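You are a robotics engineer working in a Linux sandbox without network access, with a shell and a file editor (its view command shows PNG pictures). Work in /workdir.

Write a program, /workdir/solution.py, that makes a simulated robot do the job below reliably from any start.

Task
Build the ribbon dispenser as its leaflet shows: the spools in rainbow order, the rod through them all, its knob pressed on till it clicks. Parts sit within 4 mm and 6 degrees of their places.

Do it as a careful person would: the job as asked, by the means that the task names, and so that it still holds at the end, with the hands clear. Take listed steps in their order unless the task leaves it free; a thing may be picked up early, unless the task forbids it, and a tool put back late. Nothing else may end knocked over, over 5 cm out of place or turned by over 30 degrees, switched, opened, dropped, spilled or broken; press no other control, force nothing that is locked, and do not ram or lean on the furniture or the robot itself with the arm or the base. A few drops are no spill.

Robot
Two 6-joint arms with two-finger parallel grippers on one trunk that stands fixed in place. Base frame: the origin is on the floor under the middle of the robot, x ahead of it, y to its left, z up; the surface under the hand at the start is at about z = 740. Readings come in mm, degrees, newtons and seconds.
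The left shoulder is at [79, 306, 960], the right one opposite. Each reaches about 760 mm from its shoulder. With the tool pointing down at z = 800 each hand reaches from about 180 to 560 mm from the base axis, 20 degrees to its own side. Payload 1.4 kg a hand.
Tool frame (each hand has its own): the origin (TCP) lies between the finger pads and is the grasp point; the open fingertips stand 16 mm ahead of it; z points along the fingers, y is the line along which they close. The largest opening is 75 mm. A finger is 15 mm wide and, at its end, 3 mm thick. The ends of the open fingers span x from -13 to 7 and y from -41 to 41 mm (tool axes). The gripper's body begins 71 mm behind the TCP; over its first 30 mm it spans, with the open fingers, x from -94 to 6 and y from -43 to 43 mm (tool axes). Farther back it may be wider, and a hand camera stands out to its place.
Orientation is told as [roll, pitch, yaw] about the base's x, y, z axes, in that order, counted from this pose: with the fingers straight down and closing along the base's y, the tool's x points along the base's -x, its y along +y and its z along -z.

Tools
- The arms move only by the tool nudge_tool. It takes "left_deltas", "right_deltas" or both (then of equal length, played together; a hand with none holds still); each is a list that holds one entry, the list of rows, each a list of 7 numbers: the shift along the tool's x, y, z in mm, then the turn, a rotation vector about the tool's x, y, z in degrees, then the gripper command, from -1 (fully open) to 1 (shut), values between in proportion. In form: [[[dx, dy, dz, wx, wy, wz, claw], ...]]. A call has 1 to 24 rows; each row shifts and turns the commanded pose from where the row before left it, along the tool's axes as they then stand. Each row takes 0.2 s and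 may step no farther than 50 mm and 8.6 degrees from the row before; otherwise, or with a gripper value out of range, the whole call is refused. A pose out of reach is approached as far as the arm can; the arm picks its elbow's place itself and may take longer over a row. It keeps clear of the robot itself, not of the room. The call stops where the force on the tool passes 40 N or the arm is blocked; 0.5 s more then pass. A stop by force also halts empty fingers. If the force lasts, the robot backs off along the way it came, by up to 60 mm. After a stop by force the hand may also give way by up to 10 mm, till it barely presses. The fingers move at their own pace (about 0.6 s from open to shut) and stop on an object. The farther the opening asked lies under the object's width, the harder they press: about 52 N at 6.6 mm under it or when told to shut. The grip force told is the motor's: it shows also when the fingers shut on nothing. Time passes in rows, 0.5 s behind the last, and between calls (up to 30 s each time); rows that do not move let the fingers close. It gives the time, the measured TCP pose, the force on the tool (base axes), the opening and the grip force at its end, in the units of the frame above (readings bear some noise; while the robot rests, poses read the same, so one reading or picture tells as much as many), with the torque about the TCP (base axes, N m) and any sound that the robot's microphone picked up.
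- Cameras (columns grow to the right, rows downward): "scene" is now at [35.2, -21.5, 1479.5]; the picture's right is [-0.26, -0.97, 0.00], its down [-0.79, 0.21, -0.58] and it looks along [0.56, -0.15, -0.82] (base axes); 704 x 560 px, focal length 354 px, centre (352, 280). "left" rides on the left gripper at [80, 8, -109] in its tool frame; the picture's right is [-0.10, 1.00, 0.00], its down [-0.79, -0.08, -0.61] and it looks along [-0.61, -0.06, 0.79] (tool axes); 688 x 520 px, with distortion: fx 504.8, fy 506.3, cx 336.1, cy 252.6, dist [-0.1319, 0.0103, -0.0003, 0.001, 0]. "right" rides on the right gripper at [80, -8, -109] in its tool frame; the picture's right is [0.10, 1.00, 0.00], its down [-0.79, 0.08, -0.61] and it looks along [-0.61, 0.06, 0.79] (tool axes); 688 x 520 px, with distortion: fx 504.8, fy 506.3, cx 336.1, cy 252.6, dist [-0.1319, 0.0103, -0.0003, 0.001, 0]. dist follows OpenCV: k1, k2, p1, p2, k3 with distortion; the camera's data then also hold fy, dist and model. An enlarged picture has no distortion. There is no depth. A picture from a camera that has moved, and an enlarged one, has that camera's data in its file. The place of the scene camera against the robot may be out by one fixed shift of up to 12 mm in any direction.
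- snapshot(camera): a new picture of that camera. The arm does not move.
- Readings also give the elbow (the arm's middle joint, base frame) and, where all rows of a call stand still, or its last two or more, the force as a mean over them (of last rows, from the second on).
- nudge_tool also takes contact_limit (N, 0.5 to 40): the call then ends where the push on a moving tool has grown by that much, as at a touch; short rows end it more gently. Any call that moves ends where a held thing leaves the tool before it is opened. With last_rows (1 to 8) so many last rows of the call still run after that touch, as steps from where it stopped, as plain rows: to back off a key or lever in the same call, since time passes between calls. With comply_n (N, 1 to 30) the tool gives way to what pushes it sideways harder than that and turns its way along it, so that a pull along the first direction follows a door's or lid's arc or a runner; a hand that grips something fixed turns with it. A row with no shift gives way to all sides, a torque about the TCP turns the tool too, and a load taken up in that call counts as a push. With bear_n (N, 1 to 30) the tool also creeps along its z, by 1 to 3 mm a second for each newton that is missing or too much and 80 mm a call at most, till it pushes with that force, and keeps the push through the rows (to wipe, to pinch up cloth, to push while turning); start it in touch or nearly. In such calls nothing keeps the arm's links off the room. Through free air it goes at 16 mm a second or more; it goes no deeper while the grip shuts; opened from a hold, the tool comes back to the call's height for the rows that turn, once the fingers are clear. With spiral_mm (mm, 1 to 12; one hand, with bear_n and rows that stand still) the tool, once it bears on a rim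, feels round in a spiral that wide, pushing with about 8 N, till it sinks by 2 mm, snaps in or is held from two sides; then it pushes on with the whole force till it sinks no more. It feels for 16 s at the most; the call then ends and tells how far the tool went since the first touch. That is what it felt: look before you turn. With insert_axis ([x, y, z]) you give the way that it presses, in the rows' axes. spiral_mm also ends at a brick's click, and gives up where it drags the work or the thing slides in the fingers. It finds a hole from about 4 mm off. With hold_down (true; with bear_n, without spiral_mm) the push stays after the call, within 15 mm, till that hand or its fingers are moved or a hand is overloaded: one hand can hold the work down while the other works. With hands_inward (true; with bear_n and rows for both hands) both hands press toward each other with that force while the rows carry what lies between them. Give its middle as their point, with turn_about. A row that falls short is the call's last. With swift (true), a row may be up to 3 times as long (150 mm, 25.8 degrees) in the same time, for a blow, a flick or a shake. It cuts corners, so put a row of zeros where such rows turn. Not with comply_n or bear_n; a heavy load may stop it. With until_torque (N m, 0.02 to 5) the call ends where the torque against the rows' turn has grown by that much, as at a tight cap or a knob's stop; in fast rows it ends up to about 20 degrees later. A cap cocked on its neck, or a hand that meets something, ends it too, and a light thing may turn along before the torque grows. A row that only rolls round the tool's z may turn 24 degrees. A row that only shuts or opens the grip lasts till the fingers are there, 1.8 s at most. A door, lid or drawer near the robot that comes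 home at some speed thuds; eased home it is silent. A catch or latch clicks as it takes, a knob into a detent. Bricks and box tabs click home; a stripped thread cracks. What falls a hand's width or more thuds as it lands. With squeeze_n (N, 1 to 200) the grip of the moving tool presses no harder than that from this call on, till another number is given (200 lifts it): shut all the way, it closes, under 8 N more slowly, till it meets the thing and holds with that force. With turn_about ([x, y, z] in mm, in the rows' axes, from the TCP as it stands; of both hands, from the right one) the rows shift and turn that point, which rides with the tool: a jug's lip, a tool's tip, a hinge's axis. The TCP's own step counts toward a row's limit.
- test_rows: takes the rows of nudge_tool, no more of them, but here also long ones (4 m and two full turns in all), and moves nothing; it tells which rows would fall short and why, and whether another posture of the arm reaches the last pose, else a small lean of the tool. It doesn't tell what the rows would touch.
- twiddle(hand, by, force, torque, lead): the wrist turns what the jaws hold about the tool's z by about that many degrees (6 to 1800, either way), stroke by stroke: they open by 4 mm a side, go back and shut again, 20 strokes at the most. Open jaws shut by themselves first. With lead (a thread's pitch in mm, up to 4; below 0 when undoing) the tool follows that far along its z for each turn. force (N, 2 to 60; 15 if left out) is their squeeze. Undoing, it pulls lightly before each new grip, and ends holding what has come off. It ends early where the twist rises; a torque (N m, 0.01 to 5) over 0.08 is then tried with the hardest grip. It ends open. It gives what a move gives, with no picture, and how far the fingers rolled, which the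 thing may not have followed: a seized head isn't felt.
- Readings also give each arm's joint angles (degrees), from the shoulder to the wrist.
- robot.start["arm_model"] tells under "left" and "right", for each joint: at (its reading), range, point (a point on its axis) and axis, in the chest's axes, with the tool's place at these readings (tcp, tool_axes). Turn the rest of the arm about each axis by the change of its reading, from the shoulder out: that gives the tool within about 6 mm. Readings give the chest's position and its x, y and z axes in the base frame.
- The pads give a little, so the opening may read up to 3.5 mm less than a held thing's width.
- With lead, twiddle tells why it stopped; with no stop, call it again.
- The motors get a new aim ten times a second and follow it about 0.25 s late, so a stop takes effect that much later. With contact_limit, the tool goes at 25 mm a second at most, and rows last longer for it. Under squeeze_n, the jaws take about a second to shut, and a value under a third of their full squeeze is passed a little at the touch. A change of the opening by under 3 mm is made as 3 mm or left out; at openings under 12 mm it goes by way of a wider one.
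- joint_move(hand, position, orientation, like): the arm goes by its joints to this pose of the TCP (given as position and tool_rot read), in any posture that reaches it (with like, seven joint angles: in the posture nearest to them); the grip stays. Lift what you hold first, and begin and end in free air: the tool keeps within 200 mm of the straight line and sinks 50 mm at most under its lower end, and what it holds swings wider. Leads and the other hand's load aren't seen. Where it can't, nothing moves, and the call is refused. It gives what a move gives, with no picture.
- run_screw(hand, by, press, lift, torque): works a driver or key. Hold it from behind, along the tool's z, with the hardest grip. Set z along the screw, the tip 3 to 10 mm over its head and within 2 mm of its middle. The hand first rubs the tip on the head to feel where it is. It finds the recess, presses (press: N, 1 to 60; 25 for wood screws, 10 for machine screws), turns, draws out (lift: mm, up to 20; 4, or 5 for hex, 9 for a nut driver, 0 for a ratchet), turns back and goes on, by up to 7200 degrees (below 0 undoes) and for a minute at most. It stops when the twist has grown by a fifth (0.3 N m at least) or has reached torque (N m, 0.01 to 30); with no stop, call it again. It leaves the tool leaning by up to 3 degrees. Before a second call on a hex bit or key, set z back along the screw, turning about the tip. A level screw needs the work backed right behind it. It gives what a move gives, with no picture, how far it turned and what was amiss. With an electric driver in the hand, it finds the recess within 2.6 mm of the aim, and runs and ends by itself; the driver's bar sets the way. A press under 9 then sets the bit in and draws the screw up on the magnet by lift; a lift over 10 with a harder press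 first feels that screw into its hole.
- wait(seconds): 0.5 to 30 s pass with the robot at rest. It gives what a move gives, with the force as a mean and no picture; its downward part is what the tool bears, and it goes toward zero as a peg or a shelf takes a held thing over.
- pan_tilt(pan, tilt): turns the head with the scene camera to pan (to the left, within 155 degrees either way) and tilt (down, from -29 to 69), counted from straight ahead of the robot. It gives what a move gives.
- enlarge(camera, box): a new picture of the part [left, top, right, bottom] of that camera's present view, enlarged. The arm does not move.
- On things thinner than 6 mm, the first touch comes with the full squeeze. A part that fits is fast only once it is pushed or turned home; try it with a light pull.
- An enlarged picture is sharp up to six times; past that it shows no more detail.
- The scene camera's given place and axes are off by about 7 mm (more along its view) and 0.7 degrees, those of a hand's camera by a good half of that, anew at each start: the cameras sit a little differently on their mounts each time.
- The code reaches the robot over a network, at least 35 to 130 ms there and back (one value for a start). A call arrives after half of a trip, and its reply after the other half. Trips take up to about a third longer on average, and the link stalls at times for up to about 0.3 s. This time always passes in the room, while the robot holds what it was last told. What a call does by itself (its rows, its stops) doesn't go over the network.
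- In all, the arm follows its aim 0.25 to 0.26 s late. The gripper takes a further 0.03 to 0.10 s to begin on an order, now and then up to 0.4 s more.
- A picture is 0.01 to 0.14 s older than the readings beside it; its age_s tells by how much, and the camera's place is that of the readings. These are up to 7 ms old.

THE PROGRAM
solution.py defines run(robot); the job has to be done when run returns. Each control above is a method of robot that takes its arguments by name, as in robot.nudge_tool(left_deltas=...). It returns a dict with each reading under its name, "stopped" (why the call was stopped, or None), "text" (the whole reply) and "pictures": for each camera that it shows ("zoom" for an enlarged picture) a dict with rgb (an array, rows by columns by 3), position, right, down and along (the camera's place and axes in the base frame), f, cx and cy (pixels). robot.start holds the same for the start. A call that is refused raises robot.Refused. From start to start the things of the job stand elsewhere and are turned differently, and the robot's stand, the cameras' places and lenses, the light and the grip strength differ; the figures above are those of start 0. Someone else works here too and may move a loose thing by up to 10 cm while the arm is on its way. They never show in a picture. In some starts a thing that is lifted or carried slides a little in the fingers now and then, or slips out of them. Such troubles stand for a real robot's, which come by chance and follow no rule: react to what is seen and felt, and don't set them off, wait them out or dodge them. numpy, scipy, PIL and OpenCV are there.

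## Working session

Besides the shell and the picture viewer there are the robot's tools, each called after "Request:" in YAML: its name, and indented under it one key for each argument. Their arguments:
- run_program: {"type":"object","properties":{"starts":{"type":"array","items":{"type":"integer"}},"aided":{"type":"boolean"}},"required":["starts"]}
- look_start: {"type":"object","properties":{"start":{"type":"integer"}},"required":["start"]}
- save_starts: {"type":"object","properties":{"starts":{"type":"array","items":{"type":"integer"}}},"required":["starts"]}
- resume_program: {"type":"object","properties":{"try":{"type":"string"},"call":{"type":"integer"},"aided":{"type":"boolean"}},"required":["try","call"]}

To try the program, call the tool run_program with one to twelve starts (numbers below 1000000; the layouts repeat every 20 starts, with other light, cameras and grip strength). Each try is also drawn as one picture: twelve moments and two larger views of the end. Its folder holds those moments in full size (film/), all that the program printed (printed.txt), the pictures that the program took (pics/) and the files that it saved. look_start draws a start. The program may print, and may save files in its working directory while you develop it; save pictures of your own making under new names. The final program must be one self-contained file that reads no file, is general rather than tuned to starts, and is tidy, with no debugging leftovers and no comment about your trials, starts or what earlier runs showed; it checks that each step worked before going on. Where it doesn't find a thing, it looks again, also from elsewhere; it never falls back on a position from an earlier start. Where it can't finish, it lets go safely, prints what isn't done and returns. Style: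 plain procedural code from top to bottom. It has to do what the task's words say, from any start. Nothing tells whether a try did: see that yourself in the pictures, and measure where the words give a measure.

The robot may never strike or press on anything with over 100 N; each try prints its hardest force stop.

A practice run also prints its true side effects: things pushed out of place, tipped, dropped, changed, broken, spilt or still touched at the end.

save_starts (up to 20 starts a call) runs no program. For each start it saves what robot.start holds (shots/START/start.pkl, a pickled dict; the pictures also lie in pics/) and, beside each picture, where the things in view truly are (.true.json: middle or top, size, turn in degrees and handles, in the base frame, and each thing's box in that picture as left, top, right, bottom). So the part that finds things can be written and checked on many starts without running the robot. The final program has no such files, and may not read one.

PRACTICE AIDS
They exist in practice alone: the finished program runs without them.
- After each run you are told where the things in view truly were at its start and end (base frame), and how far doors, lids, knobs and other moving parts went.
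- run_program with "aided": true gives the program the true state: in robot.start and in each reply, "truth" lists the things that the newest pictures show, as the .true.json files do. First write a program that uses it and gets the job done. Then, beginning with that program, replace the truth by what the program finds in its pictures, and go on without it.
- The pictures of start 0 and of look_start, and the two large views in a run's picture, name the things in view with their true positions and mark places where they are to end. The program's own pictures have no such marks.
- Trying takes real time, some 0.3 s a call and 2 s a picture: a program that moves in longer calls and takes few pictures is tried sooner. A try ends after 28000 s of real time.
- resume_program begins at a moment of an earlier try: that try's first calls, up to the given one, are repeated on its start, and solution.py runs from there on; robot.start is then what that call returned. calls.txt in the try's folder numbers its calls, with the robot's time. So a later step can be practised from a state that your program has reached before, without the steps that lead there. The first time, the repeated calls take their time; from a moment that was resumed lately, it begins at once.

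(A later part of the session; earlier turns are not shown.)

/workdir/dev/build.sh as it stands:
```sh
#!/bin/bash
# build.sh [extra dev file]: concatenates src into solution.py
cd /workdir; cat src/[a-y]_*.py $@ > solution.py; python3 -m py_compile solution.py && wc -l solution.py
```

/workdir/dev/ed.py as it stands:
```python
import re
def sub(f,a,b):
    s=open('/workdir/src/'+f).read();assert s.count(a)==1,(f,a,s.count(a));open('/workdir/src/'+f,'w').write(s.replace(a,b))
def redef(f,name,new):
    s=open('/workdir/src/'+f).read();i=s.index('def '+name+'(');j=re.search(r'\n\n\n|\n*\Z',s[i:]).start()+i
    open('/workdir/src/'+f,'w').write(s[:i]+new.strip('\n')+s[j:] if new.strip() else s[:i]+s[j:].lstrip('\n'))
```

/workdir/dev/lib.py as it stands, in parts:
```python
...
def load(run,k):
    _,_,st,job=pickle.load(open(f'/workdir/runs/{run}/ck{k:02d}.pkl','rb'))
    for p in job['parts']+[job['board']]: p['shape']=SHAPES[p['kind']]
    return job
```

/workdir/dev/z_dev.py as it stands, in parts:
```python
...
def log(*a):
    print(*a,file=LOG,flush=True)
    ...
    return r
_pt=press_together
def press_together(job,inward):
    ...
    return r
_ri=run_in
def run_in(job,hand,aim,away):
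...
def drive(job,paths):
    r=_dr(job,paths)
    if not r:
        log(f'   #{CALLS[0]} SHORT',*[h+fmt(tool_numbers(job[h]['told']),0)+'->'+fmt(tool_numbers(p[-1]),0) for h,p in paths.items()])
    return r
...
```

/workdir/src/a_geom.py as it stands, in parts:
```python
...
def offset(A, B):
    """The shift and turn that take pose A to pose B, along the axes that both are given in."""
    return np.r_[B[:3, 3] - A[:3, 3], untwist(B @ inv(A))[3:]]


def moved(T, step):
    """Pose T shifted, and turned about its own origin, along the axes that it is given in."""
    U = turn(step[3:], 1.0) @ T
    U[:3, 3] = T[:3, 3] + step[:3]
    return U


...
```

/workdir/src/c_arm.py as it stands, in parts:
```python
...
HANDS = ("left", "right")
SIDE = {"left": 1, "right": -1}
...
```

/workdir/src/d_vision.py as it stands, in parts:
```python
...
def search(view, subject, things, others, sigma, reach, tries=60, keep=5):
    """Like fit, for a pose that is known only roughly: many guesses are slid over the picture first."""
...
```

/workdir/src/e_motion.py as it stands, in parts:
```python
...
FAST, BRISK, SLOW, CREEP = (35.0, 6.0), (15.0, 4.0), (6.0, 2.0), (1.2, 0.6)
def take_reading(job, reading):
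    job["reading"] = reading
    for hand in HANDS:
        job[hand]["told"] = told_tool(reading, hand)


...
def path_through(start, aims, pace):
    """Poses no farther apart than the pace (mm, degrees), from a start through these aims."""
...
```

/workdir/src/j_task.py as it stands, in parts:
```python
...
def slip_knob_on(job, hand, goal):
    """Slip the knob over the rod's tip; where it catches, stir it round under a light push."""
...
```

```bash
cd /workdir; awk '$1>=790 && $1<=812 || $1>=840 && $1<=862' runs/031_start140/trace.txt | cut -c1-200; grep -h SOUND runs/031_*/log.txt | sed 's/#[0-9]*//' | sort | uniq -c; for d in runs/031_*; do n=$(grep -m1 "SOUND.*snap" $d/log.txt | sed 's/.*#\([0-9]*\).*/\1/'); [ -n "$n" ] && awk -v n=$n -v d=$d '$1==n-2||$1==n' $d/trace.txt | sed 's/\]\[[^]]*\]F/] F/g' | cut -c1-150; done
```

```text
791 nudge 841.9 l11 [420.1 13.5 803.8][2.1 -43.9 -91.8]F[-2.3 1.4 0.7]w22.8 g52.0 | [420.3 -224.5 801.5][0.5 10.2 -89.7]F[0.1 -1.1 -0.5]w22.4 g51.8 |
794 nudge 845.5 l12 [420.1 -7.3 803.2][2.2 -43.7 -91.8]F[-1.2 1.2 0.9]w22.8 g51.7 | [420.2 -224.5 801.5][0.5 10.2 -89.7]F[1.6 -1.1 0.1]w22.4 g51.8 |
797 nudge 847.3 l4,r4 [420.6 -7.9 802.6][1.3 -43.0 -90.4]F[-2.4 4.0 1.7]w22.8 g51.9 | [420.1 -223.6 801.0][0.3 9.5 -90.0]F[1.6 -3.2 -0.6]w22.4 g51.8 |
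799 nudge 848.7 l4,r4 [420.6 -8.6 803.3][1.5 -42.4 -90.5]F[0.2 3.6 2.9]w22.8 g51.7 | [419.8 -223.3 800.2][0.2 8.5 -90.1]F[-1.2 -3.9 -0.4]w22.8 g52.4 |
801 nudge 850.2 l4,r4 [420.8 -9.5 803.1][1.4 -42.5 -90.5]F[-1.5 7.6 3.9]w22.8 g51.5 | [419.8 -223.2 800.0][0.6 8.6 -90.1]F[-0.8 -5.5 -0.3]w22.8 g51.7 |
803 nudge 851.7 l4,r4 [420.6 -10.3 802.6][1.6 -42.7 -90.6]F[-2.1 9.3 4.8]w22.4 g52.4 | [420.0 -223.3 799.0][0.4 8.6 -90.1]F[-2.4 -6.9 0.8]w22.8 g51.8 |
805 nudge 853.2 l4,r4 [420.7 -10.9 802.4][1.7 -42.6 -90.6]F[-2.4 10.7 7.0]w22.4 g52.1 | [420.2 -222.9 799.3][0.3 8.5 -90.0]F[-2.1 -8.5 -0.4]w22.8 g52.2 |
807 nudge 854.6 l4,r4 [420.8 -11.4 802.3][1.6 -42.7 -90.4]F[-0.8 12.2 8.2]w22.4 g51.8 | [420.4 -222.4 799.3][0.5 8.6 -90.0]F[1.3 -10.7 0.4]w22.8 g51.8 |
809 nudge 856.1 l4,r4 [420.7 -12.1 802.5][1.4 -42.6 -90.4]F[-2.4 12.9 10.2]w22.4 g52.3 | [420.1 -222.2 799.1][0.4 8.5 -90.1]F[-0.9 -11.1 0.4]w22.8 g52.0 |
811 nudge 857.6 l4,r4 [420.8 -12.6 802.5][1.5 -42.7 -90.3]F[-1.3 14.6 10.5]w22.4 g51.7 | [420.2 -221.9 799.2][0.4 8.4 -90.1]F[-0.8 -13.5 0.7]w22.8 g52.1 |
841 nudge 879.6 l4,r4 [420.5 -15.3 800.3][1.5 -42.6 -90.7]F[1.5 7.6 2.1]w22.8 g52.1 | [421.0 -219.4 799.9][0.6 8.8 -90.0]F[-0.1 -11.2 0.4]w22.8 g52.3 |
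843 nudge 881.0 l4,r4 [420.4 -15.4 800.1][1.4 -42.6 -90.6]F[0.9 9.9 2.6]w22.8 g52.2 | [421.0 -218.8 799.5][0.4 8.6 -90.2]F[-4.8 -11.4 1.5]w22.8 g52.1 |
845 nudge 883.1 l7,r7 [422.5 -11.0 799.4][3.0 -44.7 -92.3]F[2.2 -2.4 -0.4]w22.8 g51.7 | [420.0 -223.5 801.9][1.0 10.3 -90.5]F[0.8 -0.4 0.2]w22.8 g52.0 |
847 nudge 884.8 l5,r5 [422.7 -10.1 799.5][3.2 -45.6 -93.1]F[1.1 -2.9 -0.6]w22.8 g52.3 | [418.6 -223.7 804.0][0.8 12.0 -90.6]F[0.2 1.1 -0.7]w22.4 g52.2 |
849 nudge 886.5 l5,r5 [422.4 -11.0 799.9][2.8 -45.3 -92.8]F[-1.8 1.1 0.2]w22.8 g52.5 | [418.1 -221.0 804.2][0.7 12.1 -90.6]F[-0.4 -1.9 -0.8]w22.4 g52.3 |
851 nudge 887.4 l1 [423.1 -11.3 798.9][2.5 -45.9 -92.8]F[-4.1 2.7 3.5]w22.8 g51.5 | [418.1 -221.4 804.0][0.7 11.9 -90.6]F[0.2 -2.1 -0.8]w22.4 g51.2 |
852 nudge 889.0 l2 [422.5 -11.3 799.2][2.5 -45.8 -92.8]F[-1.1 0.0 0.1]w34.6 g0.0 | [418.0 -221.1 804.1][0.7 11.9 -90.6]F[0.2 -1.5 -0.6]w22.4 g52.0 |
854 nudge 890.4 l4 [423.6 -13.5 811.2][2.7 -46.9 -93.1]F[0.5 -0.1 -0.7]w34.6 g0.1 | [418.1 -221.0 804.1][0.7 11.9 -90.6]F[0.6 -1.8 -0.7]w22.4 g51.7 |
856 nudge 891.5 l2 [423.6 -12.8 838.8][2.7 -46.9 -93.0]F[1.4 -1.1 -1.9]w34.6 g0.0 | [418.1 -221.0 804.1][0.7 11.9 -90.6]F[0.6 -2.1 -0.1]w22.4 g52.4 |
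858 nudge 892.5 r1 [423.7 -12.7 838.6][2.7 -46.9 -93.0]F[0.6 -0.4 -0.7]w34.6 g0.1 | [417.7 -220.7 804.2][1.2 12.6 -91.1]F[1.0 -2.6 -0.5]w22.4 g51.6 |
859 nudge 893.6 r2 [423.7 -12.7 838.7][2.7 -46.9 -93.0]F[-0.1 -1.2 -0.2]w34.6 g0.0 | [417.9 -220.1 804.0][1.1 12.7 -91.4]F[0.3 -1.2 -0.5]w34.6 g0.0 |
861 nudge 895.1 r4 [423.7 -12.6 838.7][2.6 -46.9 -93.0]F[0.3 -0.9 -0.6]w34.6 g0.1 | [416.8 -219.3 822.7][0.8 13.1 -91.6]F[0.2 -0.8 -1.3]w34.6 g0.1 |
     11     SOUND snap
773 nudge 809.2 l4,r4 [421.0 37.3 803.6] F[-2.4 15.5 9.7]w22.6 g55.0 | [418.8 -170.1 799.3] F[-4.7 -17.9 5.8]w22.7 g54.7 |
775 nudge 810.6 l4,r4 [420.8 36.3 804.0] F[-4.3 16.8 12.5]w22.6 g54.8 | [418.9 -169.6 799.4] F[-2.9 -18.4 5.8]w22.7 g55.0 |
714 nudge 765.3 l4,r4 [369.3 97.8 797.6] F[-1.8 13.4 10.8]w22.7 g52.0 | [366.6 -120.6 806.0] F[-0.4 -12.0 6.6]w22.7 g52.0 |
716 nudge 766.8 l4,r4 [368.8 96.8 798.0] F[-3.2 15.1 11.1]w22.7 g52.2 | [366.4 -120.1 805.8] F[-0.4 -14.4 8.1]w22.7 g52.1 |
724 nudge 797.2 l4,r4 [364.6 89.3 810.5] F[-1.1 13.0 11.8]w22.6 g57.0 | [370.6 -122.1 799.9] F[-2.5 -14.2 7.0]w22.6 g56.9 |
726 nudge 798.8 l4,r4 [364.5 88.2 810.4] F[-3.7 15.8 13.0]w22.6 g57.1 | [370.6 -121.6 799.9] F[-2.2 -17.1 8.5]w22.7 g57.1 |
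789 nudge 797.2 l4,r4 [369.6 52.7 796.2] F[-0.6 15.9 12.0]w22.8 g53.6 | [370.7 -173.6 793.9] F[-2.4 -15.1 7.8]w22.8 g53.1 |
791 nudge 798.6 l4,r4 [369.4 51.9 796.3] F[-3.3 18.1 14.1]w22.8 g53.1 | [370.7 -173.2 793.8] F[-2.9 -18.4 9.9]w22.8 g53.2 |
772 nudge 805.5 l4,r4 [523.5 85.2 803.5] F[-1.5 11.2 4.1]w22.8 g54.0 | [521.2 -123.7 798.7] F[-3.9 -11.5 0.1]w22.6 g54.1 |
774 nudge 806.9 l4,r4 [523.6 83.7 803.7] F[-0.6 13.5 4.2]w22.8 g53.8 | [521.2 -123.2 798.7] F[-2.3 -13.2 -0.3]w22.6 g54.7 |
773 nudge 810.2 l4,r4 [421.5 88.5 802.0] F[-3.3 15.0 8.4]w22.4 g54.0 | [420.2 -125.3 796.8] F[0.5 -16.2 9.3]w22.4 g54.0 |
775 nudge 811.7 l4,r4 [421.4 87.3 802.3] F[-3.7 16.7 10.5]w22.4 g54.2 | [420.6 -125.0 796.7] F[-3.1 -17.2 8.9]w22.4 g53.5 |
779 nudge 799.5 l4,r4 [422.2 140.2 802.1] F[-4.0 14.6 7.5]w22.7 g54.8 | [416.0 -76.5 805.6] F[-5.7 -15.8 7.1]w22.7 g55.4 |
781 nudge 801.0 l4,r4 [422.6 139.7 802.1] F[-1.2 15.6 10.4]w22.7 g55.3 | [416.1 -76.1 805.8] F[-5.6 -17.2 6.9]w22.7 g55.5 |
839 nudge 885.4 l4,r4 [424.2 46.0 795.4] F[-3.2 15.8 11.1]w22.6 g56.3 | [418.8 -174.8 802.2] F[-3.5 -14.5 2.5]w22.6 g55.5 |
841 nudge 886.8 l4,r4 [423.9 44.9 795.5] F[-6.2 18.0 12.4]w22.6 g55.8 | [419.1 -174.5 802.0] F[-1.1 -15.6 4.9]w22.6 g56.1 |
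737 nudge 745.2 l4,r4 [421.2 87.4 804.4] F[-4.8 13.4 9.1]w22.8 g59.9 | [420.7 -126.2 796.9] F[-4.8 -14.8 5.6]w22.4 g59.8 |
739 nudge 746.6 l4,r4 [421.2 86.4 804.4] F[-5.1 15.7 11.4]w22.8 g59.6 | [420.8 -125.7 796.8] F[-1.2 -16.0 8.6]w22.4 g60.1 |
728 nudge 784.3 l4,r4 [375.1 26.8 805.4] F[-3.3 15.0 12.0]w22.7 g52.9 | [369.4 -175.8 796.5] F[-1.7 -14.3 4.0]w22.4 g53.3 |
730 nudge 785.8 l4,r4 [375.1 25.3 805.6] F[-3.8 17.1 16.3]w22.7 g53.3 | [369.7 -175.3 796.6] F[-2.5 -15.5 4.5]w22.4 g52.7 |
820 nudge 932.1 l4,r4 [419.8 -5.5 803.1] F[-4.2 13.9 9.0]w22.6 g53.3 | [420.9 -225.4 801.0] F[-1.1 -10.4 1.6]w22.8 g53.0 |
822 nudge 933.7 l4,r4 [419.6 -7.0 803.2] F[-3.9 15.3 11.8]w22.6 g53.2 | [420.5 -224.9 801.2] F[1.0 -13.9 0.9]w22.8 g53.0 |
```

```bash
cd /workdir; for d in runs/031_* runs/025_* runs/024_*; do echo -n "$d snap=$(grep -c 'SOUND snap' $d/log.txt) "; awk '/== step 17/{f=1} f' $d/log.txt | grep "look free" | sed -n '14,15p' | sed 's/.* at \[\([^]]*\)\].*/\1/' | awk '{y[NR]=$2; printf "[%s] ", $0} END{printf " knob-rod %.1f\n", y[2]-y[1]}'; done; awk '/== step 13/{f=1} /== step 14/{f=0} f' runs/031_start140/log.txt | cut -c1-170
```

```text
runs/031_start140 snap=0 [0.7 -4.1 47.5 0.0 -0.1 -0.0] [0.2 106.6 47.5 -0.3 0.0 0.5]  knob-rod 110.7
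runs/031_start143 snap=1 [0.7 -4.8 46.0 -0.7 0.0 -0.4] [-0.5 106.0 47.6 -0.1 -0.0 0.5]  knob-rod 110.8
runs/031_start145 snap=1 [0.1 -4.7 46.6 -0.3 -0.0 -0.1] [0.1 108.2 49.0 -0.2 0.0 -0.2]  knob-rod 112.9
runs/031_start147 snap=1 [0.0 -4.5 46.6 -0.3 -0.0 -0.4] [-1.1 108.5 49.5 -0.0 0.0 0.3]  knob-rod 113.0
runs/031_start148 snap=1 [0.4 -4.1 47.9 0.1 0.0 0.0] [0.4 106.3 47.0 -0.4 0.0 -0.4]  knob-rod 110.4
runs/031_start151 snap=1 [0.7 -4.5 46.5 -0.5 -0.0 -0.4] [-1.8 108.3 50.0 -0.5 -0.0 -0.0]  knob-rod 112.8
runs/031_start152 snap=1 [1.0 -4.2 46.5 -0.4 -0.0 -0.4] [0.8 106.6 46.8 -0.2 -0.0 0.2]  knob-rod 110.8
runs/031_start153 snap=1 [0.4 -4.4 46.7 -0.4 -0.0 -0.1] [-0.1 106.4 47.4 -0.4 0.0 0.5]  knob-rod 110.8
runs/031_start154 snap=1 [0.9 -4.5 46.6 -0.3 0.0 -0.4] [0.4 106.2 47.5 -0.4 -0.0 -0.3]  knob-rod 110.7
runs/031_start156 snap=1 [0.4 -4.3 46.4 -0.4 -0.0 0.0] [-0.5 106.5 47.3 -0.4 -0.0 0.9]  knob-rod 110.8
runs/031_start158 snap=1 [0.1 -3.8 48.0 0.1 0.0 0.0] [0.5 106.6 46.7 -0.3 0.0 0.5]  knob-rod 110.4
runs/031_start159 snap=1 [1.0 -4.6 48.5 0.5 0.0 -0.3] [-0.1 106.0 47.3 -0.2 -0.0 0.3]  knob-rod 110.6
runs/025_start101 snap=1 [-0.1 -4.4 46.4 -0.4 -0.0 -0.3] [-1.0 108.7 49.0 -0.0 0.0 0.4]  knob-rod 113.1
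runs/025_start102 snap=1 [0.8 -3.9 46.4 -0.4 0.0 -0.3] [0.3 106.7 47.5 -0.3 -0.0 0.2]  knob-rod 110.6
runs/025_start103 snap=1  knob-rod 0.0
runs/025_start104 snap=1 [0.7 -4.1 46.5 -0.5 -0.0 -0.4] [-0.2 106.6 47.3 -0.5 -0.0 -0.4]  knob-rod 110.7
runs/025_start106 snap=1 [1.0 -3.9 47.2 -0.0 0.0 -0.3] [0.6 106.7 47.1 -0.6 -0.0 0.3]  knob-rod 110.6
runs/025_start109 snap=1 [0.4 -4.1 46.9 -0.2 -0.0 -0.7] [-2.0 108.6 49.8 -0.5 0.0 -0.2]  knob-rod 112.7
runs/025_start110 snap=1 [0.7 -3.8 46.3 -0.5 0.1 -0.8] [-0.4 106.9 47.9 -0.7 0.0 -0.5]  knob-rod 110.7
runs/025_start111 snap=0  knob-rod 0.0
runs/025_start115 snap=1 [0.8 -4.0 46.7 -0.3 0.0 -0.2] [0.5 106.7 47.4 -0.4 -0.0 0.6]  knob-rod 110.7
runs/025_start117 snap=1 [0.6 -4.5 46.7 -0.6 -0.0 -0.6] [0.6 106.2 47.1 -0.4 -0.0 -0.0]  knob-rod 110.7
runs/025_start118 snap=1  knob-rod 0.0
runs/025_start134 snap=1 [1.0 -4.4 46.4 -0.5 0.0 -0.4] [0.7 106.5 46.9 -0.1 -0.0 0.2]  knob-rod 110.9
runs/024_start27 snap=1 [37.1 -0.1 72.6 0.2 -1.0 0.0] [-36.7 -0.0 72.5 0.2 0.2 -0.0]  knob-rod 0.1
runs/024_start33 snap=1 [-0.1 -4.5 46.7 -0.3 -0.0 0.1] [-37.4 0.2 71.9 -0.0 0.2 0.1]  knob-rod 4.7
runs/024_start39 snap=1 [0.4 -4.6 47.6 0.1 -0.0 0.0] [37.5 -0.4 72.4 0.0 -1.0 -0.0]  knob-rod 4.2
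runs/024_start45 snap=1 [0.7 -4.1 46.9 -0.2 -0.0 -0.1] [37.4 -0.4 72.3 -0.1 -0.6 -0.1]  knob-rod 3.7
runs/024_start51 snap=1 [0.5 -4.3 46.5 -0.6 -0.0 -0.1] [37.0 0.4 72.4 -0.1 -0.9 0.1]  knob-rod 4.7
runs/024_start58 snap=1 [3.0 -29.7 8.3 0.0 -0.2 0.5] [2.7 30.0 8.3 -0.1 -0.2 -0.0]  knob-rod 59.7
runs/024_start61 snap=1 [0.7 -4.7 46.6 -0.4 -0.0 -0.1] [-36.7 0.2 72.2 -0.0 0.3 0.1]  knob-rod 4.9
runs/024_start62 snap=1 [0.5 -4.2 46.7 -0.3 -0.0 0.1] [37.0 0.2 72.5 -0.1 -0.4 0.1]  knob-rod 4.4
runs/024_start74 snap=0  knob-rod 0.0
runs/024_start76 snap=1 [1.3 -4.2 46.4 -0.4 0.1 -0.5] [37.2 -0.3 72.8 0.0 -0.7 -0.1]  knob-rod 3.9
runs/024_start84 snap=1 [1.1 -4.4 46.9 -0.4 -0.0 -0.6] [-37.0 -0.2 72.5 0.0 -0.1 0.1]  knob-rod 4.2
runs/024_start90 snap=1 [0.7 -4.0 46.9 -0.3 0.0 -0.3] [-36.8 -0.4 72.3 -0.0 0.1 0.0]  knob-rod 3.6
== step 13 at call 717 clock 765.2 real 1324
  #717 take right wood rod cost 0.8 [-135 -114 21 -90 0 10] -> [0 -108 53 -90 0 10]
   #722 look free 1 q0.78 m[0.70] at [-135.4 -8.6 16.8 -0.3 -0.1 0.1] tool [3.1 -103.8 54.3] w38.3 F[-0 0 2]
   #725 look free 1 q0.77 m[0.71] at [-135.3 -8.7 16.8 -0.1 -0.0 0.0] tool [1.6 -103.9 30.0] w38.3 F[-1 0 1]
   #728 look free 1 q0.77 m[0.71] at [-135.3 -8.7 16.9 -0.0 -0.0 0.0] tool [0.3 -103.3 30.3] w38.3 F[1 1 0]
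   #731 look free 1 q0.76 m[0.71] at [-135.4 -8.6 17.1 0.0 -0.0 0.0] tool [0.4 -104.8 29.3] w38.3 F[0 -1 1]
   #734 look free 1 q0.78 m[0.73] at [-135.2 -8.5 17.1 0.1 -0.0 -0.0] tool [1.0 -104.8 4.3] w38.3 F[0 -1 1]
   #742 look held 1 q0.80 m[0.81 0.73] at [1.1 -211.8 117.9 -0.1 -0.1 0.4] slid [-1.7 0.1 0.7 0.0 0.0 -0.3] w22.4 F[-1 1 0]
   #746 look held 1 q0.79 m[0.69 0.73] at [-1.4 -215.4 42.6 -0.4 0.8 -0.5] slid [0.3 -0.0 -0.5 0.0 -0.3 -0.0] w22.4 F[1 -2 -1]
   #750 look held 1 q0.80 m[0.75 0.73] at [0.5 -212.7 48.4 0.1 -0.4 -0.1] slid [0.1 -0.0 -0.2 0.0 0.1 -0.1] w22.4 F[2 -1 -0]
   #754 look held 1 q0.79 m[0.74 0.77] at [0.6 -188.9 48.2 -0.3 -0.3 0.0] slid [0.0 -0.0 -0.0 0.0 -0.0 -0.0] w22.4 F[1 -1 -0]
   #758 look held 1 q0.75 m[0.77 0.77] at [-0.4 -112.5 48.8 -0.4 -0.2 -0.0] slid [0.0 0.0 -0.0 0.0 -0.1 -0.0] w22.4 F[1 -1 -0]
     #761 view right m0.56 jump [0.2 -0.2 -0.6 0.0 -0.1 -0.2]
   #762 look held 1 q0.75 m[0.56 0.77] at [0.4 -34.8 47.6 -1.0 -0.1 -0.2] slid [-0.0 0.0 -0.0 -0.0 -0.4 0.1] w22.4 F[3 -2 -1]
   #766 look held 1 q0.85 m[0.65 0.77] at [-0.4 -14.2 48.9 -0.1 -0.4 0.1] slid [0.2 0.0 -0.1 0.0 0.5 -0.1] w22.4 F[-2 0 -0]
     #769 view right m0.00 jump [0.3 0.8 0.1 0.1 -0.1 -0.0]
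   #770 look held 0 q0.43 m[0.00] at [-0.2 -2.1 48.2 -1.1 -0.0 -0.0] slid [-0.0 0.0 -0.0 -0.0 0.0 -0.0] w22.4 F[2 -0 -1]
```

```bash
cd /workdir; cat > /tmp/e1.py <<'EOF'
import sys;sys.path.insert(0,'dev')
from ed import *
redef('j_task.py','press_together','''
def strain(job, ways, most_force, most_travel):
    """Strain the hands against each other along their ways, in small steps and each kept in line, and ease off again.
    Tell how that ended: "click", "firm" at the most force, or "loose" if they gave way."""
    rest, end = {hand: job[hand]["told"] for hand in HANDS}, None
    for _ in range(24):
        astray = {hand: offset(rest[hand], job[hand]["told"]) for hand in HANDS}
        went, drift = sum(ways[hand] @ astray[hand] for hand in HANDS), (astray["left"] + astray["right"]) / 2
        astray = {hand: astray[hand] + ways[hand] * (ways[hand] @ (drift / 2 - astray[hand])) for hand in HANDS}
        if went > most_travel or max(np.abs(astray[hand]).max() for hand in HANDS) > 6:
            break
        aims = {hand: moved(job[hand]["aim"], 6 * ways[hand] - 0.8 * astray[hand]) for hand in HANDS}
        drive(job, {hand: path_through(job[hand]["aim"], [aims[hand]], (2.0, 1.0)) for hand in HANDS})
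        if any(word in str(job["reading"].get("heard")) for word in ("snap", "click")):
            end = "click"
        elif -sum(ways[hand][:3] @ job["reading"][hand + "_ft_force"] for hand in HANDS) / 2 > most_force:
            end = "firm"
        if end or job["reading"]["stopped"]:
            break
    drive(job, {hand: path_through(job[hand]["aim"], [moved(rest[hand], job[hand]["lag"])], SLOW) for hand in HANDS})
    return end or "loose"
''')
redef('j_task.py','holds_together','')
redef('j_task.py','seat_knob','''
def seat_knob(job, hand, goal):
    """Put the knob on the rod, which the other hand holds, and press till it clicks. If no click is heard, try it with a light pull."""
    outward = {each: np.r_[SIDE[each] * (job["kit"] @ goal)[:3, 1], 0, 0, 0] for each in HANDS}
    inward = {each: -way for each, way in outward.items()}
    for most_force in (23, 26, 29):
        if not slip_knob_on(job, hand, goal):
            return False
        if strain(job, inward, most_force, 35) == "click" or strain(job, outward, 7, 9) == "firm":
            return True
    return False
''')
EOF
python3 /tmp/e1.py
python3 - <<'EOF'
s=open('/workdir/dev/z_dev.py').read()
a=s.index('_pt=press_together');b=s.index('_ri=run_in')
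s=s[:a]+'''_pt=strain
def strain(job,*a):
    r=_pt(job,*a)
    if r!='click': log('   NOTE strain',a[1:],r)
    return r
'''+s[b:]
open('/workdir/dev/z_dev.py','w').write(s)
EOF
cat > dev/z_probe3.py <<'EOF'


def run(robot):
    import pickle
    _,_,st,job=pickle.load(open('/workdir/runs/031_start140/ck14.pkl','rb'))
    class R:
        def test_rows(s,**k):
            r=robot.test_rows(**k)
            if 'heard' in r['text'] or 'snap' in r['text']: print('TEST',r['text'])
            return r
        def nudge_tool(s,**k):
            r=robot.nudge_tool(**k);print(*[(r[h+'_position'][1],r[h+'_ft_force'][1],r[h+'_tool_rot'][1]) for h in HANDS],r.get('heard'));return r
    job['robot']=R();take_reading(job,robot.start)
    for h in HANDS: job[h]['aim']=moved(job[h]['told'],job[h]['lag']);job[h]['claw']=1.0
    out={h:np.r_[0,SIDE[h],0,0,0,0.] for h in HANDS};inw={h:-out[h] for h in HANDS}
    print(strain(job,out,7,9))
    if robot.start['clock']>880: print(strain(job,out,10,14))
    else:
        print(strain(job,inw,8,35));print(strain(job,out,7,9));print(strain(job,inw,23,35));print(strain(job,out,7,9))
EOF
dev/build.sh dev/z_probe3.py
```

```text
1903 solution.py
```

Request:
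resume_program:
  try: "031_start140"
  call: 845

```text
start 140: the program ran to its end; ended at 909 s after 32 calls; force stops 1, the hardest at 40 N; side effects: rd rod is still touched; rd knob is still touched; picture: runs/032_start140/film.png
truly, at the start (base frame, mm): wooden end plate middle [445.0, 240.0, 788.0], turned -90.0 degrees; wooden end plate middle [445.0, 195.0, 788.0], turned -90.0 degrees; white divider middle [490.0, 140.0, 783.0], turned -90.0 degrees; white divider middle [490.0, 95.0, 783.0], turned -90.0 degrees; white divider middle [490.0, 50.0, 783.0], turned -90.0 degrees; white divider middle [395.0, 140.0, 783.0], turned -90.0 degrees; white divider middle [395.0, 95.0, 783.0], turned -90.0 degrees; red satin spool middle [390.0, -390.0, 774.0], turned 180.0 degrees; orange satin spool middle [490.0, -320.0, 774.0], turned 180.0 degrees; yellow satin spool middle [390.0, -460.0, 774.0], turned 180.0 degrees; green satin spool middle [490.0, -460.0, 774.0], turned 180.0 degrees; blue satin spool middle [390.0, -320.0, 774.0], turned 180.0 degrees; purple satin spool middle [490.0, -390.0, 774.0], turned 180.0 degrees; wooden spool rod middle [285.0, -129.0, 762.0], turned -16.0 degrees; teal notched rail middle [310.0, -385.0, 756.0], turned -90.0 degrees; teal notched rail middle [260.0, -385.0, 756.0], turned -90.0 degrees
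truly, at the end (base frame, mm): wooden end plate middle [421.0, -28.0, 798.0], turned -90.0 degrees; wooden end plate middle [418.0, -206.0, 802.0], turned -90.0 degrees; white divider middle [421.0, -59.0, 791.0], turned -90.0 degrees; white divider middle [421.0, -89.0, 791.0], turned -90.0 degrees; white divider middle [420.0, -119.0, 791.0], turned -90.0 degrees; white divider middle [420.0, -149.0, 792.0], turned -90.0 degrees; white divider middle [420.0, -177.0, 792.0], turned -90.0 degrees; red satin spool middle [421.0, -46.0, 794.0], turned 0.0 degrees; orange satin spool middle [421.0, -76.0, 794.0], turned 179.0 degrees; yellow satin spool middle [422.0, -106.0, 794.0], turned 180.0 degrees; green satin spool middle [420.0, -136.0, 794.0], turned 179.0 degrees; blue satin spool middle [419.0, -163.0, 795.0], turned 179.0 degrees; purple satin spool middle [419.0, -190.0, 795.0], turned -117.0 degrees; wooden spool rod middle [419.0, -119.0, 799.0], turned 166.0 degrees; teal notched rail middle [310.0, -385.0, 756.0], turned -90.0 degrees; teal notched rail middle [260.0, -385.0, 756.0], turned -90.0 degrees
(-10.3, -2.0, -45.4) (-223.7, 0.7, 11.7) None
(-9.9, -3.6, -45.7) (-224.0, 1.2, 12.2) None
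(-9.0, -6.1, -46.0) (-224.7, 3.4, 12.2) None
(-7.9, -6.7, -45.9) (-224.8, 4.5, 12.3) None
(-7.0, -7.5, -45.8) (-224.8, 5.5, 12.3) None
(-6.6, -8.6, -45.7) (-225.1, 6.6, 12.3) None
(-11.6, 0.9, -45.9) (-221.1, -2.3, 12.6) None
firm
(-9.6, -1.9, -46.1) (-223.2, 0.9, 12.6) None
(-8.9, -4.5, -46.6) (-223.6, 2.1, 13.3) None
(-8.1, -9.6, -46.7) (-223.7, 4.5, 14.3) None
(-7.2, -6.7, -46.8) (-224.2, 6.3, 14.4) None
(-6.5, -5.1, -47.0) (-224.6, 6.4, 14.4) None
(-5.9, -8.0, -47.1) (-224.8, 7.4, 14.5) None
(-5.5, -7.6, -47.2) (-225.1, 8.3, 14.4) None
(-4.9, -11.4, -47.1) (-225.7, 9.9, 14.4) None
(-10.9, 0.6, -47.1) (-220.2, -2.4, 14.5) None
firm
```

```bash
cd /workdir; st(){ awk "/== step $2 /{f=1} /== step $(($2+1)) /{f=0} f" runs/$1/log.txt | grep -v " view " | sed 's/look held 1//; s/ slid \[[^]]*\]//; s/ w[0-9.]* / /' | cut -c1-130; }; st 031_start151 15; st 031_start158 16
```

```text
== step 15 at call 791 clock 818.9 real 1450
  #791 take left teal rail cost 4.9 [-192 -226 25 -90 0 -50] -> [37 25 97 -90 0 -50]
   #798 look free 1 q0.91 m[0.82] at [-191.8 -251.3 0.4 0.2 0.2 0.4] tool [1.8 24.4 77.9] F[0 0 -0]
   #801 look free 1 q0.97 m[0.81] at [-191.8 -251.3 0.3 0.1 0.2 0.4] tool [1.4 27.7 50.0] F[-4 5 0]
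   #804 look free 1 q0.97 m[0.83] at [-191.5 -251.4 0.1 0.2 0.2 0.4] tool [-1.2 23.6 51.9] F[-2 4 2]
   #807 look free 1 q0.97 m[0.84] at [-191.6 -251.6 0.3 0.1 0.2 0.4] tool [0.8 25.9 49.3] F[-0 2 2]
   #810 look free 1 q0.95 m[0.65] at [-191.9 -251.0 0.0 -0.1 -0.0 0.4] tool [-0.8 25.7 23.8] F[-0 -0 0]
   #820  q0.93 m[0.60 0.67] at [32.8 -1.4 110.3 0.7 -0.9 -0.0] F[-3 1 -1]
   #824  q0.88 m[0.61 0.66] at [36.1 3.2 95.2 0.1 -5.5 -0.1] F[-2 0 0]
   #828  q0.88 m[0.63 0.66] at [37.7 1.4 97.5 -0.0 -5.8 -0.2] F[1 1 0]
   #832  q0.86 m[0.62 0.66] at [39.8 0.3 97.9 -0.3 -6.0 0.2] F[0 -1 -0]
   #836  q0.89 m[0.62 0.68] at [38.1 -0.0 91.8 0.2 -5.8 -0.4] F[2 -1 -0]
   #840  q0.89 m[0.63 0.67] at [37.6 0.4 95.0 -0.4 -5.7 -0.2] F[2 0 0]
   #846  q0.93 m[0.59 0.66] at [37.2 -3.2 81.8 0.2 -0.9 -0.3] F[6 -1 2]
   #852  q0.90 m[0.59 0.61] at [38.5 -1.8 82.5 -0.6 -0.3 -0.4] F[6 -1 1]
   #858  q0.87 m[0.61 0.66] at [38.6 -5.4 82.0 -0.5 -1.1 -0.4] F[-4 1 2]
   #864  q0.91 m[0.56 0.63] at [38.8 -6.8 82.1 -0.2 -0.8 -0.1] F[-3 1 2]
   #870  q0.91 m[0.57 0.64] at [38.5 -9.3 82.4 -0.8 -0.9 -0.3] F[2 -1 2]
   #876  q0.91 m[0.58 0.61] at [37.8 -11.0 84.0 -1.9 -0.8 -0.3] F[2 -1 3]
   #882  q0.94 m[0.00] at [37.6 -2.4 83.4 -1.3 0.6 0.1] F[8 -2 2]
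   #888  q0.91 m[0.54 0.63] at [38.5 -8.1 82.7 -0.9 -0.6 -0.1] F[3 -1 2]
   #894  q0.90 m[0.56 0.60] at [39.7 -3.4 82.7 -0.8 0.2 0.5] F[2 0 2]
   #900  q0.87 m[0.57 0.63] at [38.1 -5.1 81.2 -0.1 0.4 -0.2] F[1 -0 3]
   #904  q0.87 m[0.59 0.66] at [39.5 -3.9 101.3 1.1 -6.5 0.1] F[-5 2 0]
   #908  q0.90 m[0.60 0.65] at [39.0 0.9 95.3 -0.4 -5.3 0.1] F[-4 1 0]
   #914  q0.79 m[0.63 0.63] at [38.0 -3.8 81.1 0.1 -0.4 -0.6] F[-11 4 -0]
   #920  q0.90 m[0.57 0.61] at [38.7 -1.1 82.5 -1.0 -0.9 0.1] F[-3 1 2]
   #926  q0.90 m[0.65 0.62] at [37.0 -2.4 72.1 -0.3 -0.3 0.1] F[2 -1 1]
   #930  q0.92 m[0.64 0.61] at [37.5 -2.5 71.9 -0.2 -0.2 -0.3] F[-4 3 2]
   #934  q0.91 m[0.65 0.65] at [38.1 0.3 71.7 -0.2 -0.3 -0.2] F[3 -1 1]
   #943 look free 1 q0.89 m[0.54 0.63] at [37.1 0.5 71.7 -0.2 -1.0 -0.3] tool [3.3 25.4 67.0] F[11 -5 0]
== step 16 at call 801 clock 852.0 real 1506
  #804 LOOKROUND ('rail', 'teal')
   #830 look free 0 q0.37 m[1.00 0.74 0.67] at [-37.0 0.0 72.0 0.0 0.0 0.0] tool [-116.0 592.9 199.2] F[-1 -1 0]
   #830 look free 0 q0.37 m[1.00 0.74 0.67] at [-37.0 0.0 72.0 0.0 0.0 0.0] tool [-116.0 592.9 199.2] F[-1 -1 0]
missing [('rail', 'teal')]
missing []
  #837 take right teal rail cost 4.5 [-184 -325 24 88 20 -0] -> [-37 0 97 90 0 0]
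   #838 WHY right hand would fall short: row 11 (row 11: the arm would meet the robot's body; short by 8.0 mm and 0.0 degrees; no 
   #839 SHORT right[189 -392 875 88 22 -1]->[188 -394 823 88 22 -1]
   #844 look free 1 q0.90 m[0.77] at [-187.2 -324.4 0.4 -0.1 0.2 -2.2] tool [5.6 0.9 75.3] F[-0 -0 -0]
   #847 look free 1 q0.86 m[0.77] at [-186.9 -325.7 1.1 0.1 0.4 -2.2] tool [4.0 1.7 49.3] F[-1 1 3]
   #850 look free 1 q0.88 m[0.77] at [-186.8 -326.4 1.7 0.1 0.5 -2.1] tool [3.1 0.4 49.0] F[-0 1 2]
   #853 look free 1 q0.90 m[0.85] at [-186.6 -326.7 1.8 0.1 0.8 -2.2] tool [2.6 0.6 22.3] F[0 0 1]
   #856 look free 1 q0.89 m[0.85] at [-186.5 -327.0 1.9 0.1 0.8 -2.2] tool [2.6 0.7 22.2] F[-0 1 0]
   #859 look free 1 q0.89 m[0.85] at [-186.5 -327.2 2.0 0.1 0.8 -2.2] tool [4.2 -0.8 23.2] F[-1 0 -0]
   #867  q0.90 m[0.73 0.73] at [-41.7 1.3 110.5 -0.7 0.4 -0.2] F[-1 -2 -0]
   #871  q0.91 m[0.73 0.72] at [-40.4 1.4 97.7 0.1 5.8 0.1] F[-1 1 -0]
   #875  q0.91 m[0.74 0.73] at [-40.0 -0.0 95.1 0.0 5.9 0.2] F[-2 -2 1]
   #881  q0.84 m[0.69 0.60] at [-31.5 -2.5 82.5 -0.5 -0.8 -0.1] F[5 4 2]
   #889  q0.91 m[0.70 0.65] at [-35.3 -5.0 80.9 -1.2 -0.2 0.3] F[-2 -1 6]
   #895  q0.90 m[0.70 0.65] at [-35.6 -3.4 77.8 -3.2 -0.5 0.2] F[2 2 4]
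   #901  q0.91 m[0.65 0.61] at [-35.2 -3.2 78.7 -2.9 -0.6 -0.0] F[0 2 6]
   #907  q0.92 m[0.70 0.66] at [-36.0 -2.6 77.9 -3.4 -0.9 0.0] F[1 2 4]
   #913  q0.90 m[0.63 0.61] at [-35.4 -3.0 78.4 -2.9 -0.5 -0.2] F[-0 1 5]
   #919  q0.90 m[0.59 0.57] at [-34.9 -3.0 79.3 -2.7 -0.6 -0.2] F[-1 -0 5]
   #925  q0.90 m[0.65 0.63] at [-35.6 -2.3 79.0 -3.0 -0.6 -0.2] F[1 2 6]
   #931  q0.91 m[0.72 0.67] at [-36.2 -2.2 78.0 -3.3 -0.9 -0.1] F[1 3 5]
   #937  q0.91 m[0.65 0.63] at [-35.7 -2.8 79.2 -2.9 -0.4 -0.3] F[1 2 5]
   #941  q0.92 m[0.70 0.71] at [-41.0 -0.3 97.3 -0.2 6.2 -0.7] F[0 2 1]
   #945  q0.92 m[0.72 0.70] at [-39.0 -1.0 94.1 -0.0 6.2 -0.2] F[-4 -2 1]
   #951  q0.88 m[0.73 0.74] at [-36.8 -4.4 84.4 -1.0 0.4 -0.2] F[1 1 4]
   #957  q0.92 m[0.72 0.73] at [-36.9 2.1 73.5 -0.4 0.2 0.1] F[1 2 4]
   #961  q0.91 m[0.73 0.67] at [-36.9 -2.1 73.7 -0.2 -0.5 -0.1] F[-0 -1 4]
   #965  q0.92 m[0.73 0.67] at [-36.9 -2.1 73.5 -0.2 -0.5 -0.1] F[-1 0 5]
   #969  q0.91 m[0.73 0.67] at [-36.7 -1.2 73.8 -0.1 -0.5 -0.0] F[-1 -0 5]
   #978 look free 1 q0.82 m[0.74 0.74] at [-36.4 0.2 74.2 -1.0 -0.2 0.1] tool [-2.5 -10.1 61.6] F[3 2 -2]
```

```bash
cd /workdir; cat > /tmp/p4.py <<'EOF'
import glob,re,collections
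for pat in ('02[45]','031'):
  C=collections.Counter()
  for d in sorted(glob.glob(f'/workdir/runs/{pat}_*')):
    t=open(d+'/log.txt').read()
    for k in (15,16):
        m=re.search(rf'== step {k} .*?(== step {k+1}|\Z)',t,re.S)
        if not m: continue
        rows=[list(map(float,x.split())) for x in re.findall(r'look held .*? at \[([^]]*)\]',m.group(0))]
        n=0;started=False
        for r in rows:
            if abs(r[4])>3.5:
                if n: C['fail',n]+=1
                n=0;started=True
            elif started:
                n+=1
                if r[2]-72+abs(r[3])*1.59<5: C['ok',n]+=1;break
  print(pat,sorted(C.items()))
EOF
python3 /tmp/p4.py
```

```text
02[45] [(('fail', 10), 7), (('fail', 11), 1), (('ok', 1), 4), (('ok', 2), 16), (('ok', 3), 9), (('ok', 4), 4), (('ok', 5), 4), (('ok', 6), 2), (('ok', 8), 1), (('ok', 9), 1)]
031 [(('fail', 10), 2), (('ok', 1), 5), (('ok', 2), 13), (('ok', 3), 3), (('ok', 4), 1), (('ok', 5), 1), (('ok', 6), 1)]
```

```bash
cd /workdir; ls; cat dev/build.sh; grep -n "def seat_rail" -A70 src/j_task.py
```

```text
__pycache__
dev
pics
runs
shots
solution.py
src
start0
#!/bin/bash
# build.sh [extra dev file]: concatenates src into solution.py
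cd /workdir; cat src/[a-y]_*.py $@ > solution.py; python3 -m py_compile solution.py && wc -l solution.py
138:def seat_rail(job, hand, goal):
139-    """Lay a rail into the plates' notches. Swept crosswise and lengthwise, each end drops by half its height each time."""
140-    inward = -np.sign((inv(job["board"]["pose"]) @ goal)[0, 3])
141-
142-    def at(xs, y, heights, lean=0.0):
143-        right, left = np.c_[np.full(2, inward * xs), np.full(2, y), np.full(2, heights)]
144-        return goal @ shift(*(right + left) / 2) @ turn(np.cross(Y, left - right), np.degrees(0.5 / PLATE_Y)) @ turn(Y, inward * lean)
145-
146-    def lie():
147-        ends = apply(twist(held_error(job, hand, goal)), [-PLATE_Y * Y, PLATE_Y * Y])
148-        return inward * ends[:, 0], ends[:, 1].mean(), ends[:, 2]
149-
150-    for _ in range(3):
151-        if not line_up(job, hand, at(-2.5, 0, 23, 6), 12 * Z, [1.5, 2, 2, 0.7, 1.5, 0.4]):
152-            return False
153-        way, side, crosswise = [at(-2.5, 0, 16, 6), at(7, 0, 14, 6), at(0, 0, 12, 3), at(0, 0, 6)], 1, True
154-        for _ in range(10):
155-            if not feel_along(job, hand, way):
156-                return False
157-            xs, y, heights = lie()
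158-            if heights.max() < 5:
159-                break
160-            x, light = xs[heights >= 5].mean(), np.maximum(heights - 3.5, -1)
161-            crosswise = abs(x) > 2 or not crosswise
162-            if crosswise:
163-                sweep = -np.sign(x) * np.where(heights >= 5, 8 + min(abs(x), 6), 2)
164-                way = [at(xs, y, light + 2), at(sweep, y, light, -4 * np.sign(x)), at(-0.3 * sweep, y, light), at(0, y, light - 3)]
165-            else:
166-                side = -np.sign(y) if abs(y) > 3 else -side
167-                way = [at(0, y, light + 2), at(0, 14 * side, light + (-2 * side, 2 * side)), at(0, 8 * side, light - 3)]
168-            way.append(at(0, 0, np.maximum(light - 8, -3)))
169-        else:
170-            continue
171-        push = 0.0
172-        for _ in range(4):
173-            push -= 1.2 * y
174-            if not feel_along(job, hand, [at(0, push, -3), at(0, push / 2, -5)]):
175-                return False
176-            _, y, heights = lie()
177-            if abs(y) < 1.5 and heights.max() < 2.5:
178-                break
179-        return True
180-    return False
181-
182-
183-SEATERS = {"plate": seat_sheet, "divider": seat_sheet, "spool": seat_spool, "rod": seat_rod, "knob": seat_knob, "rail": seat_rail}
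```

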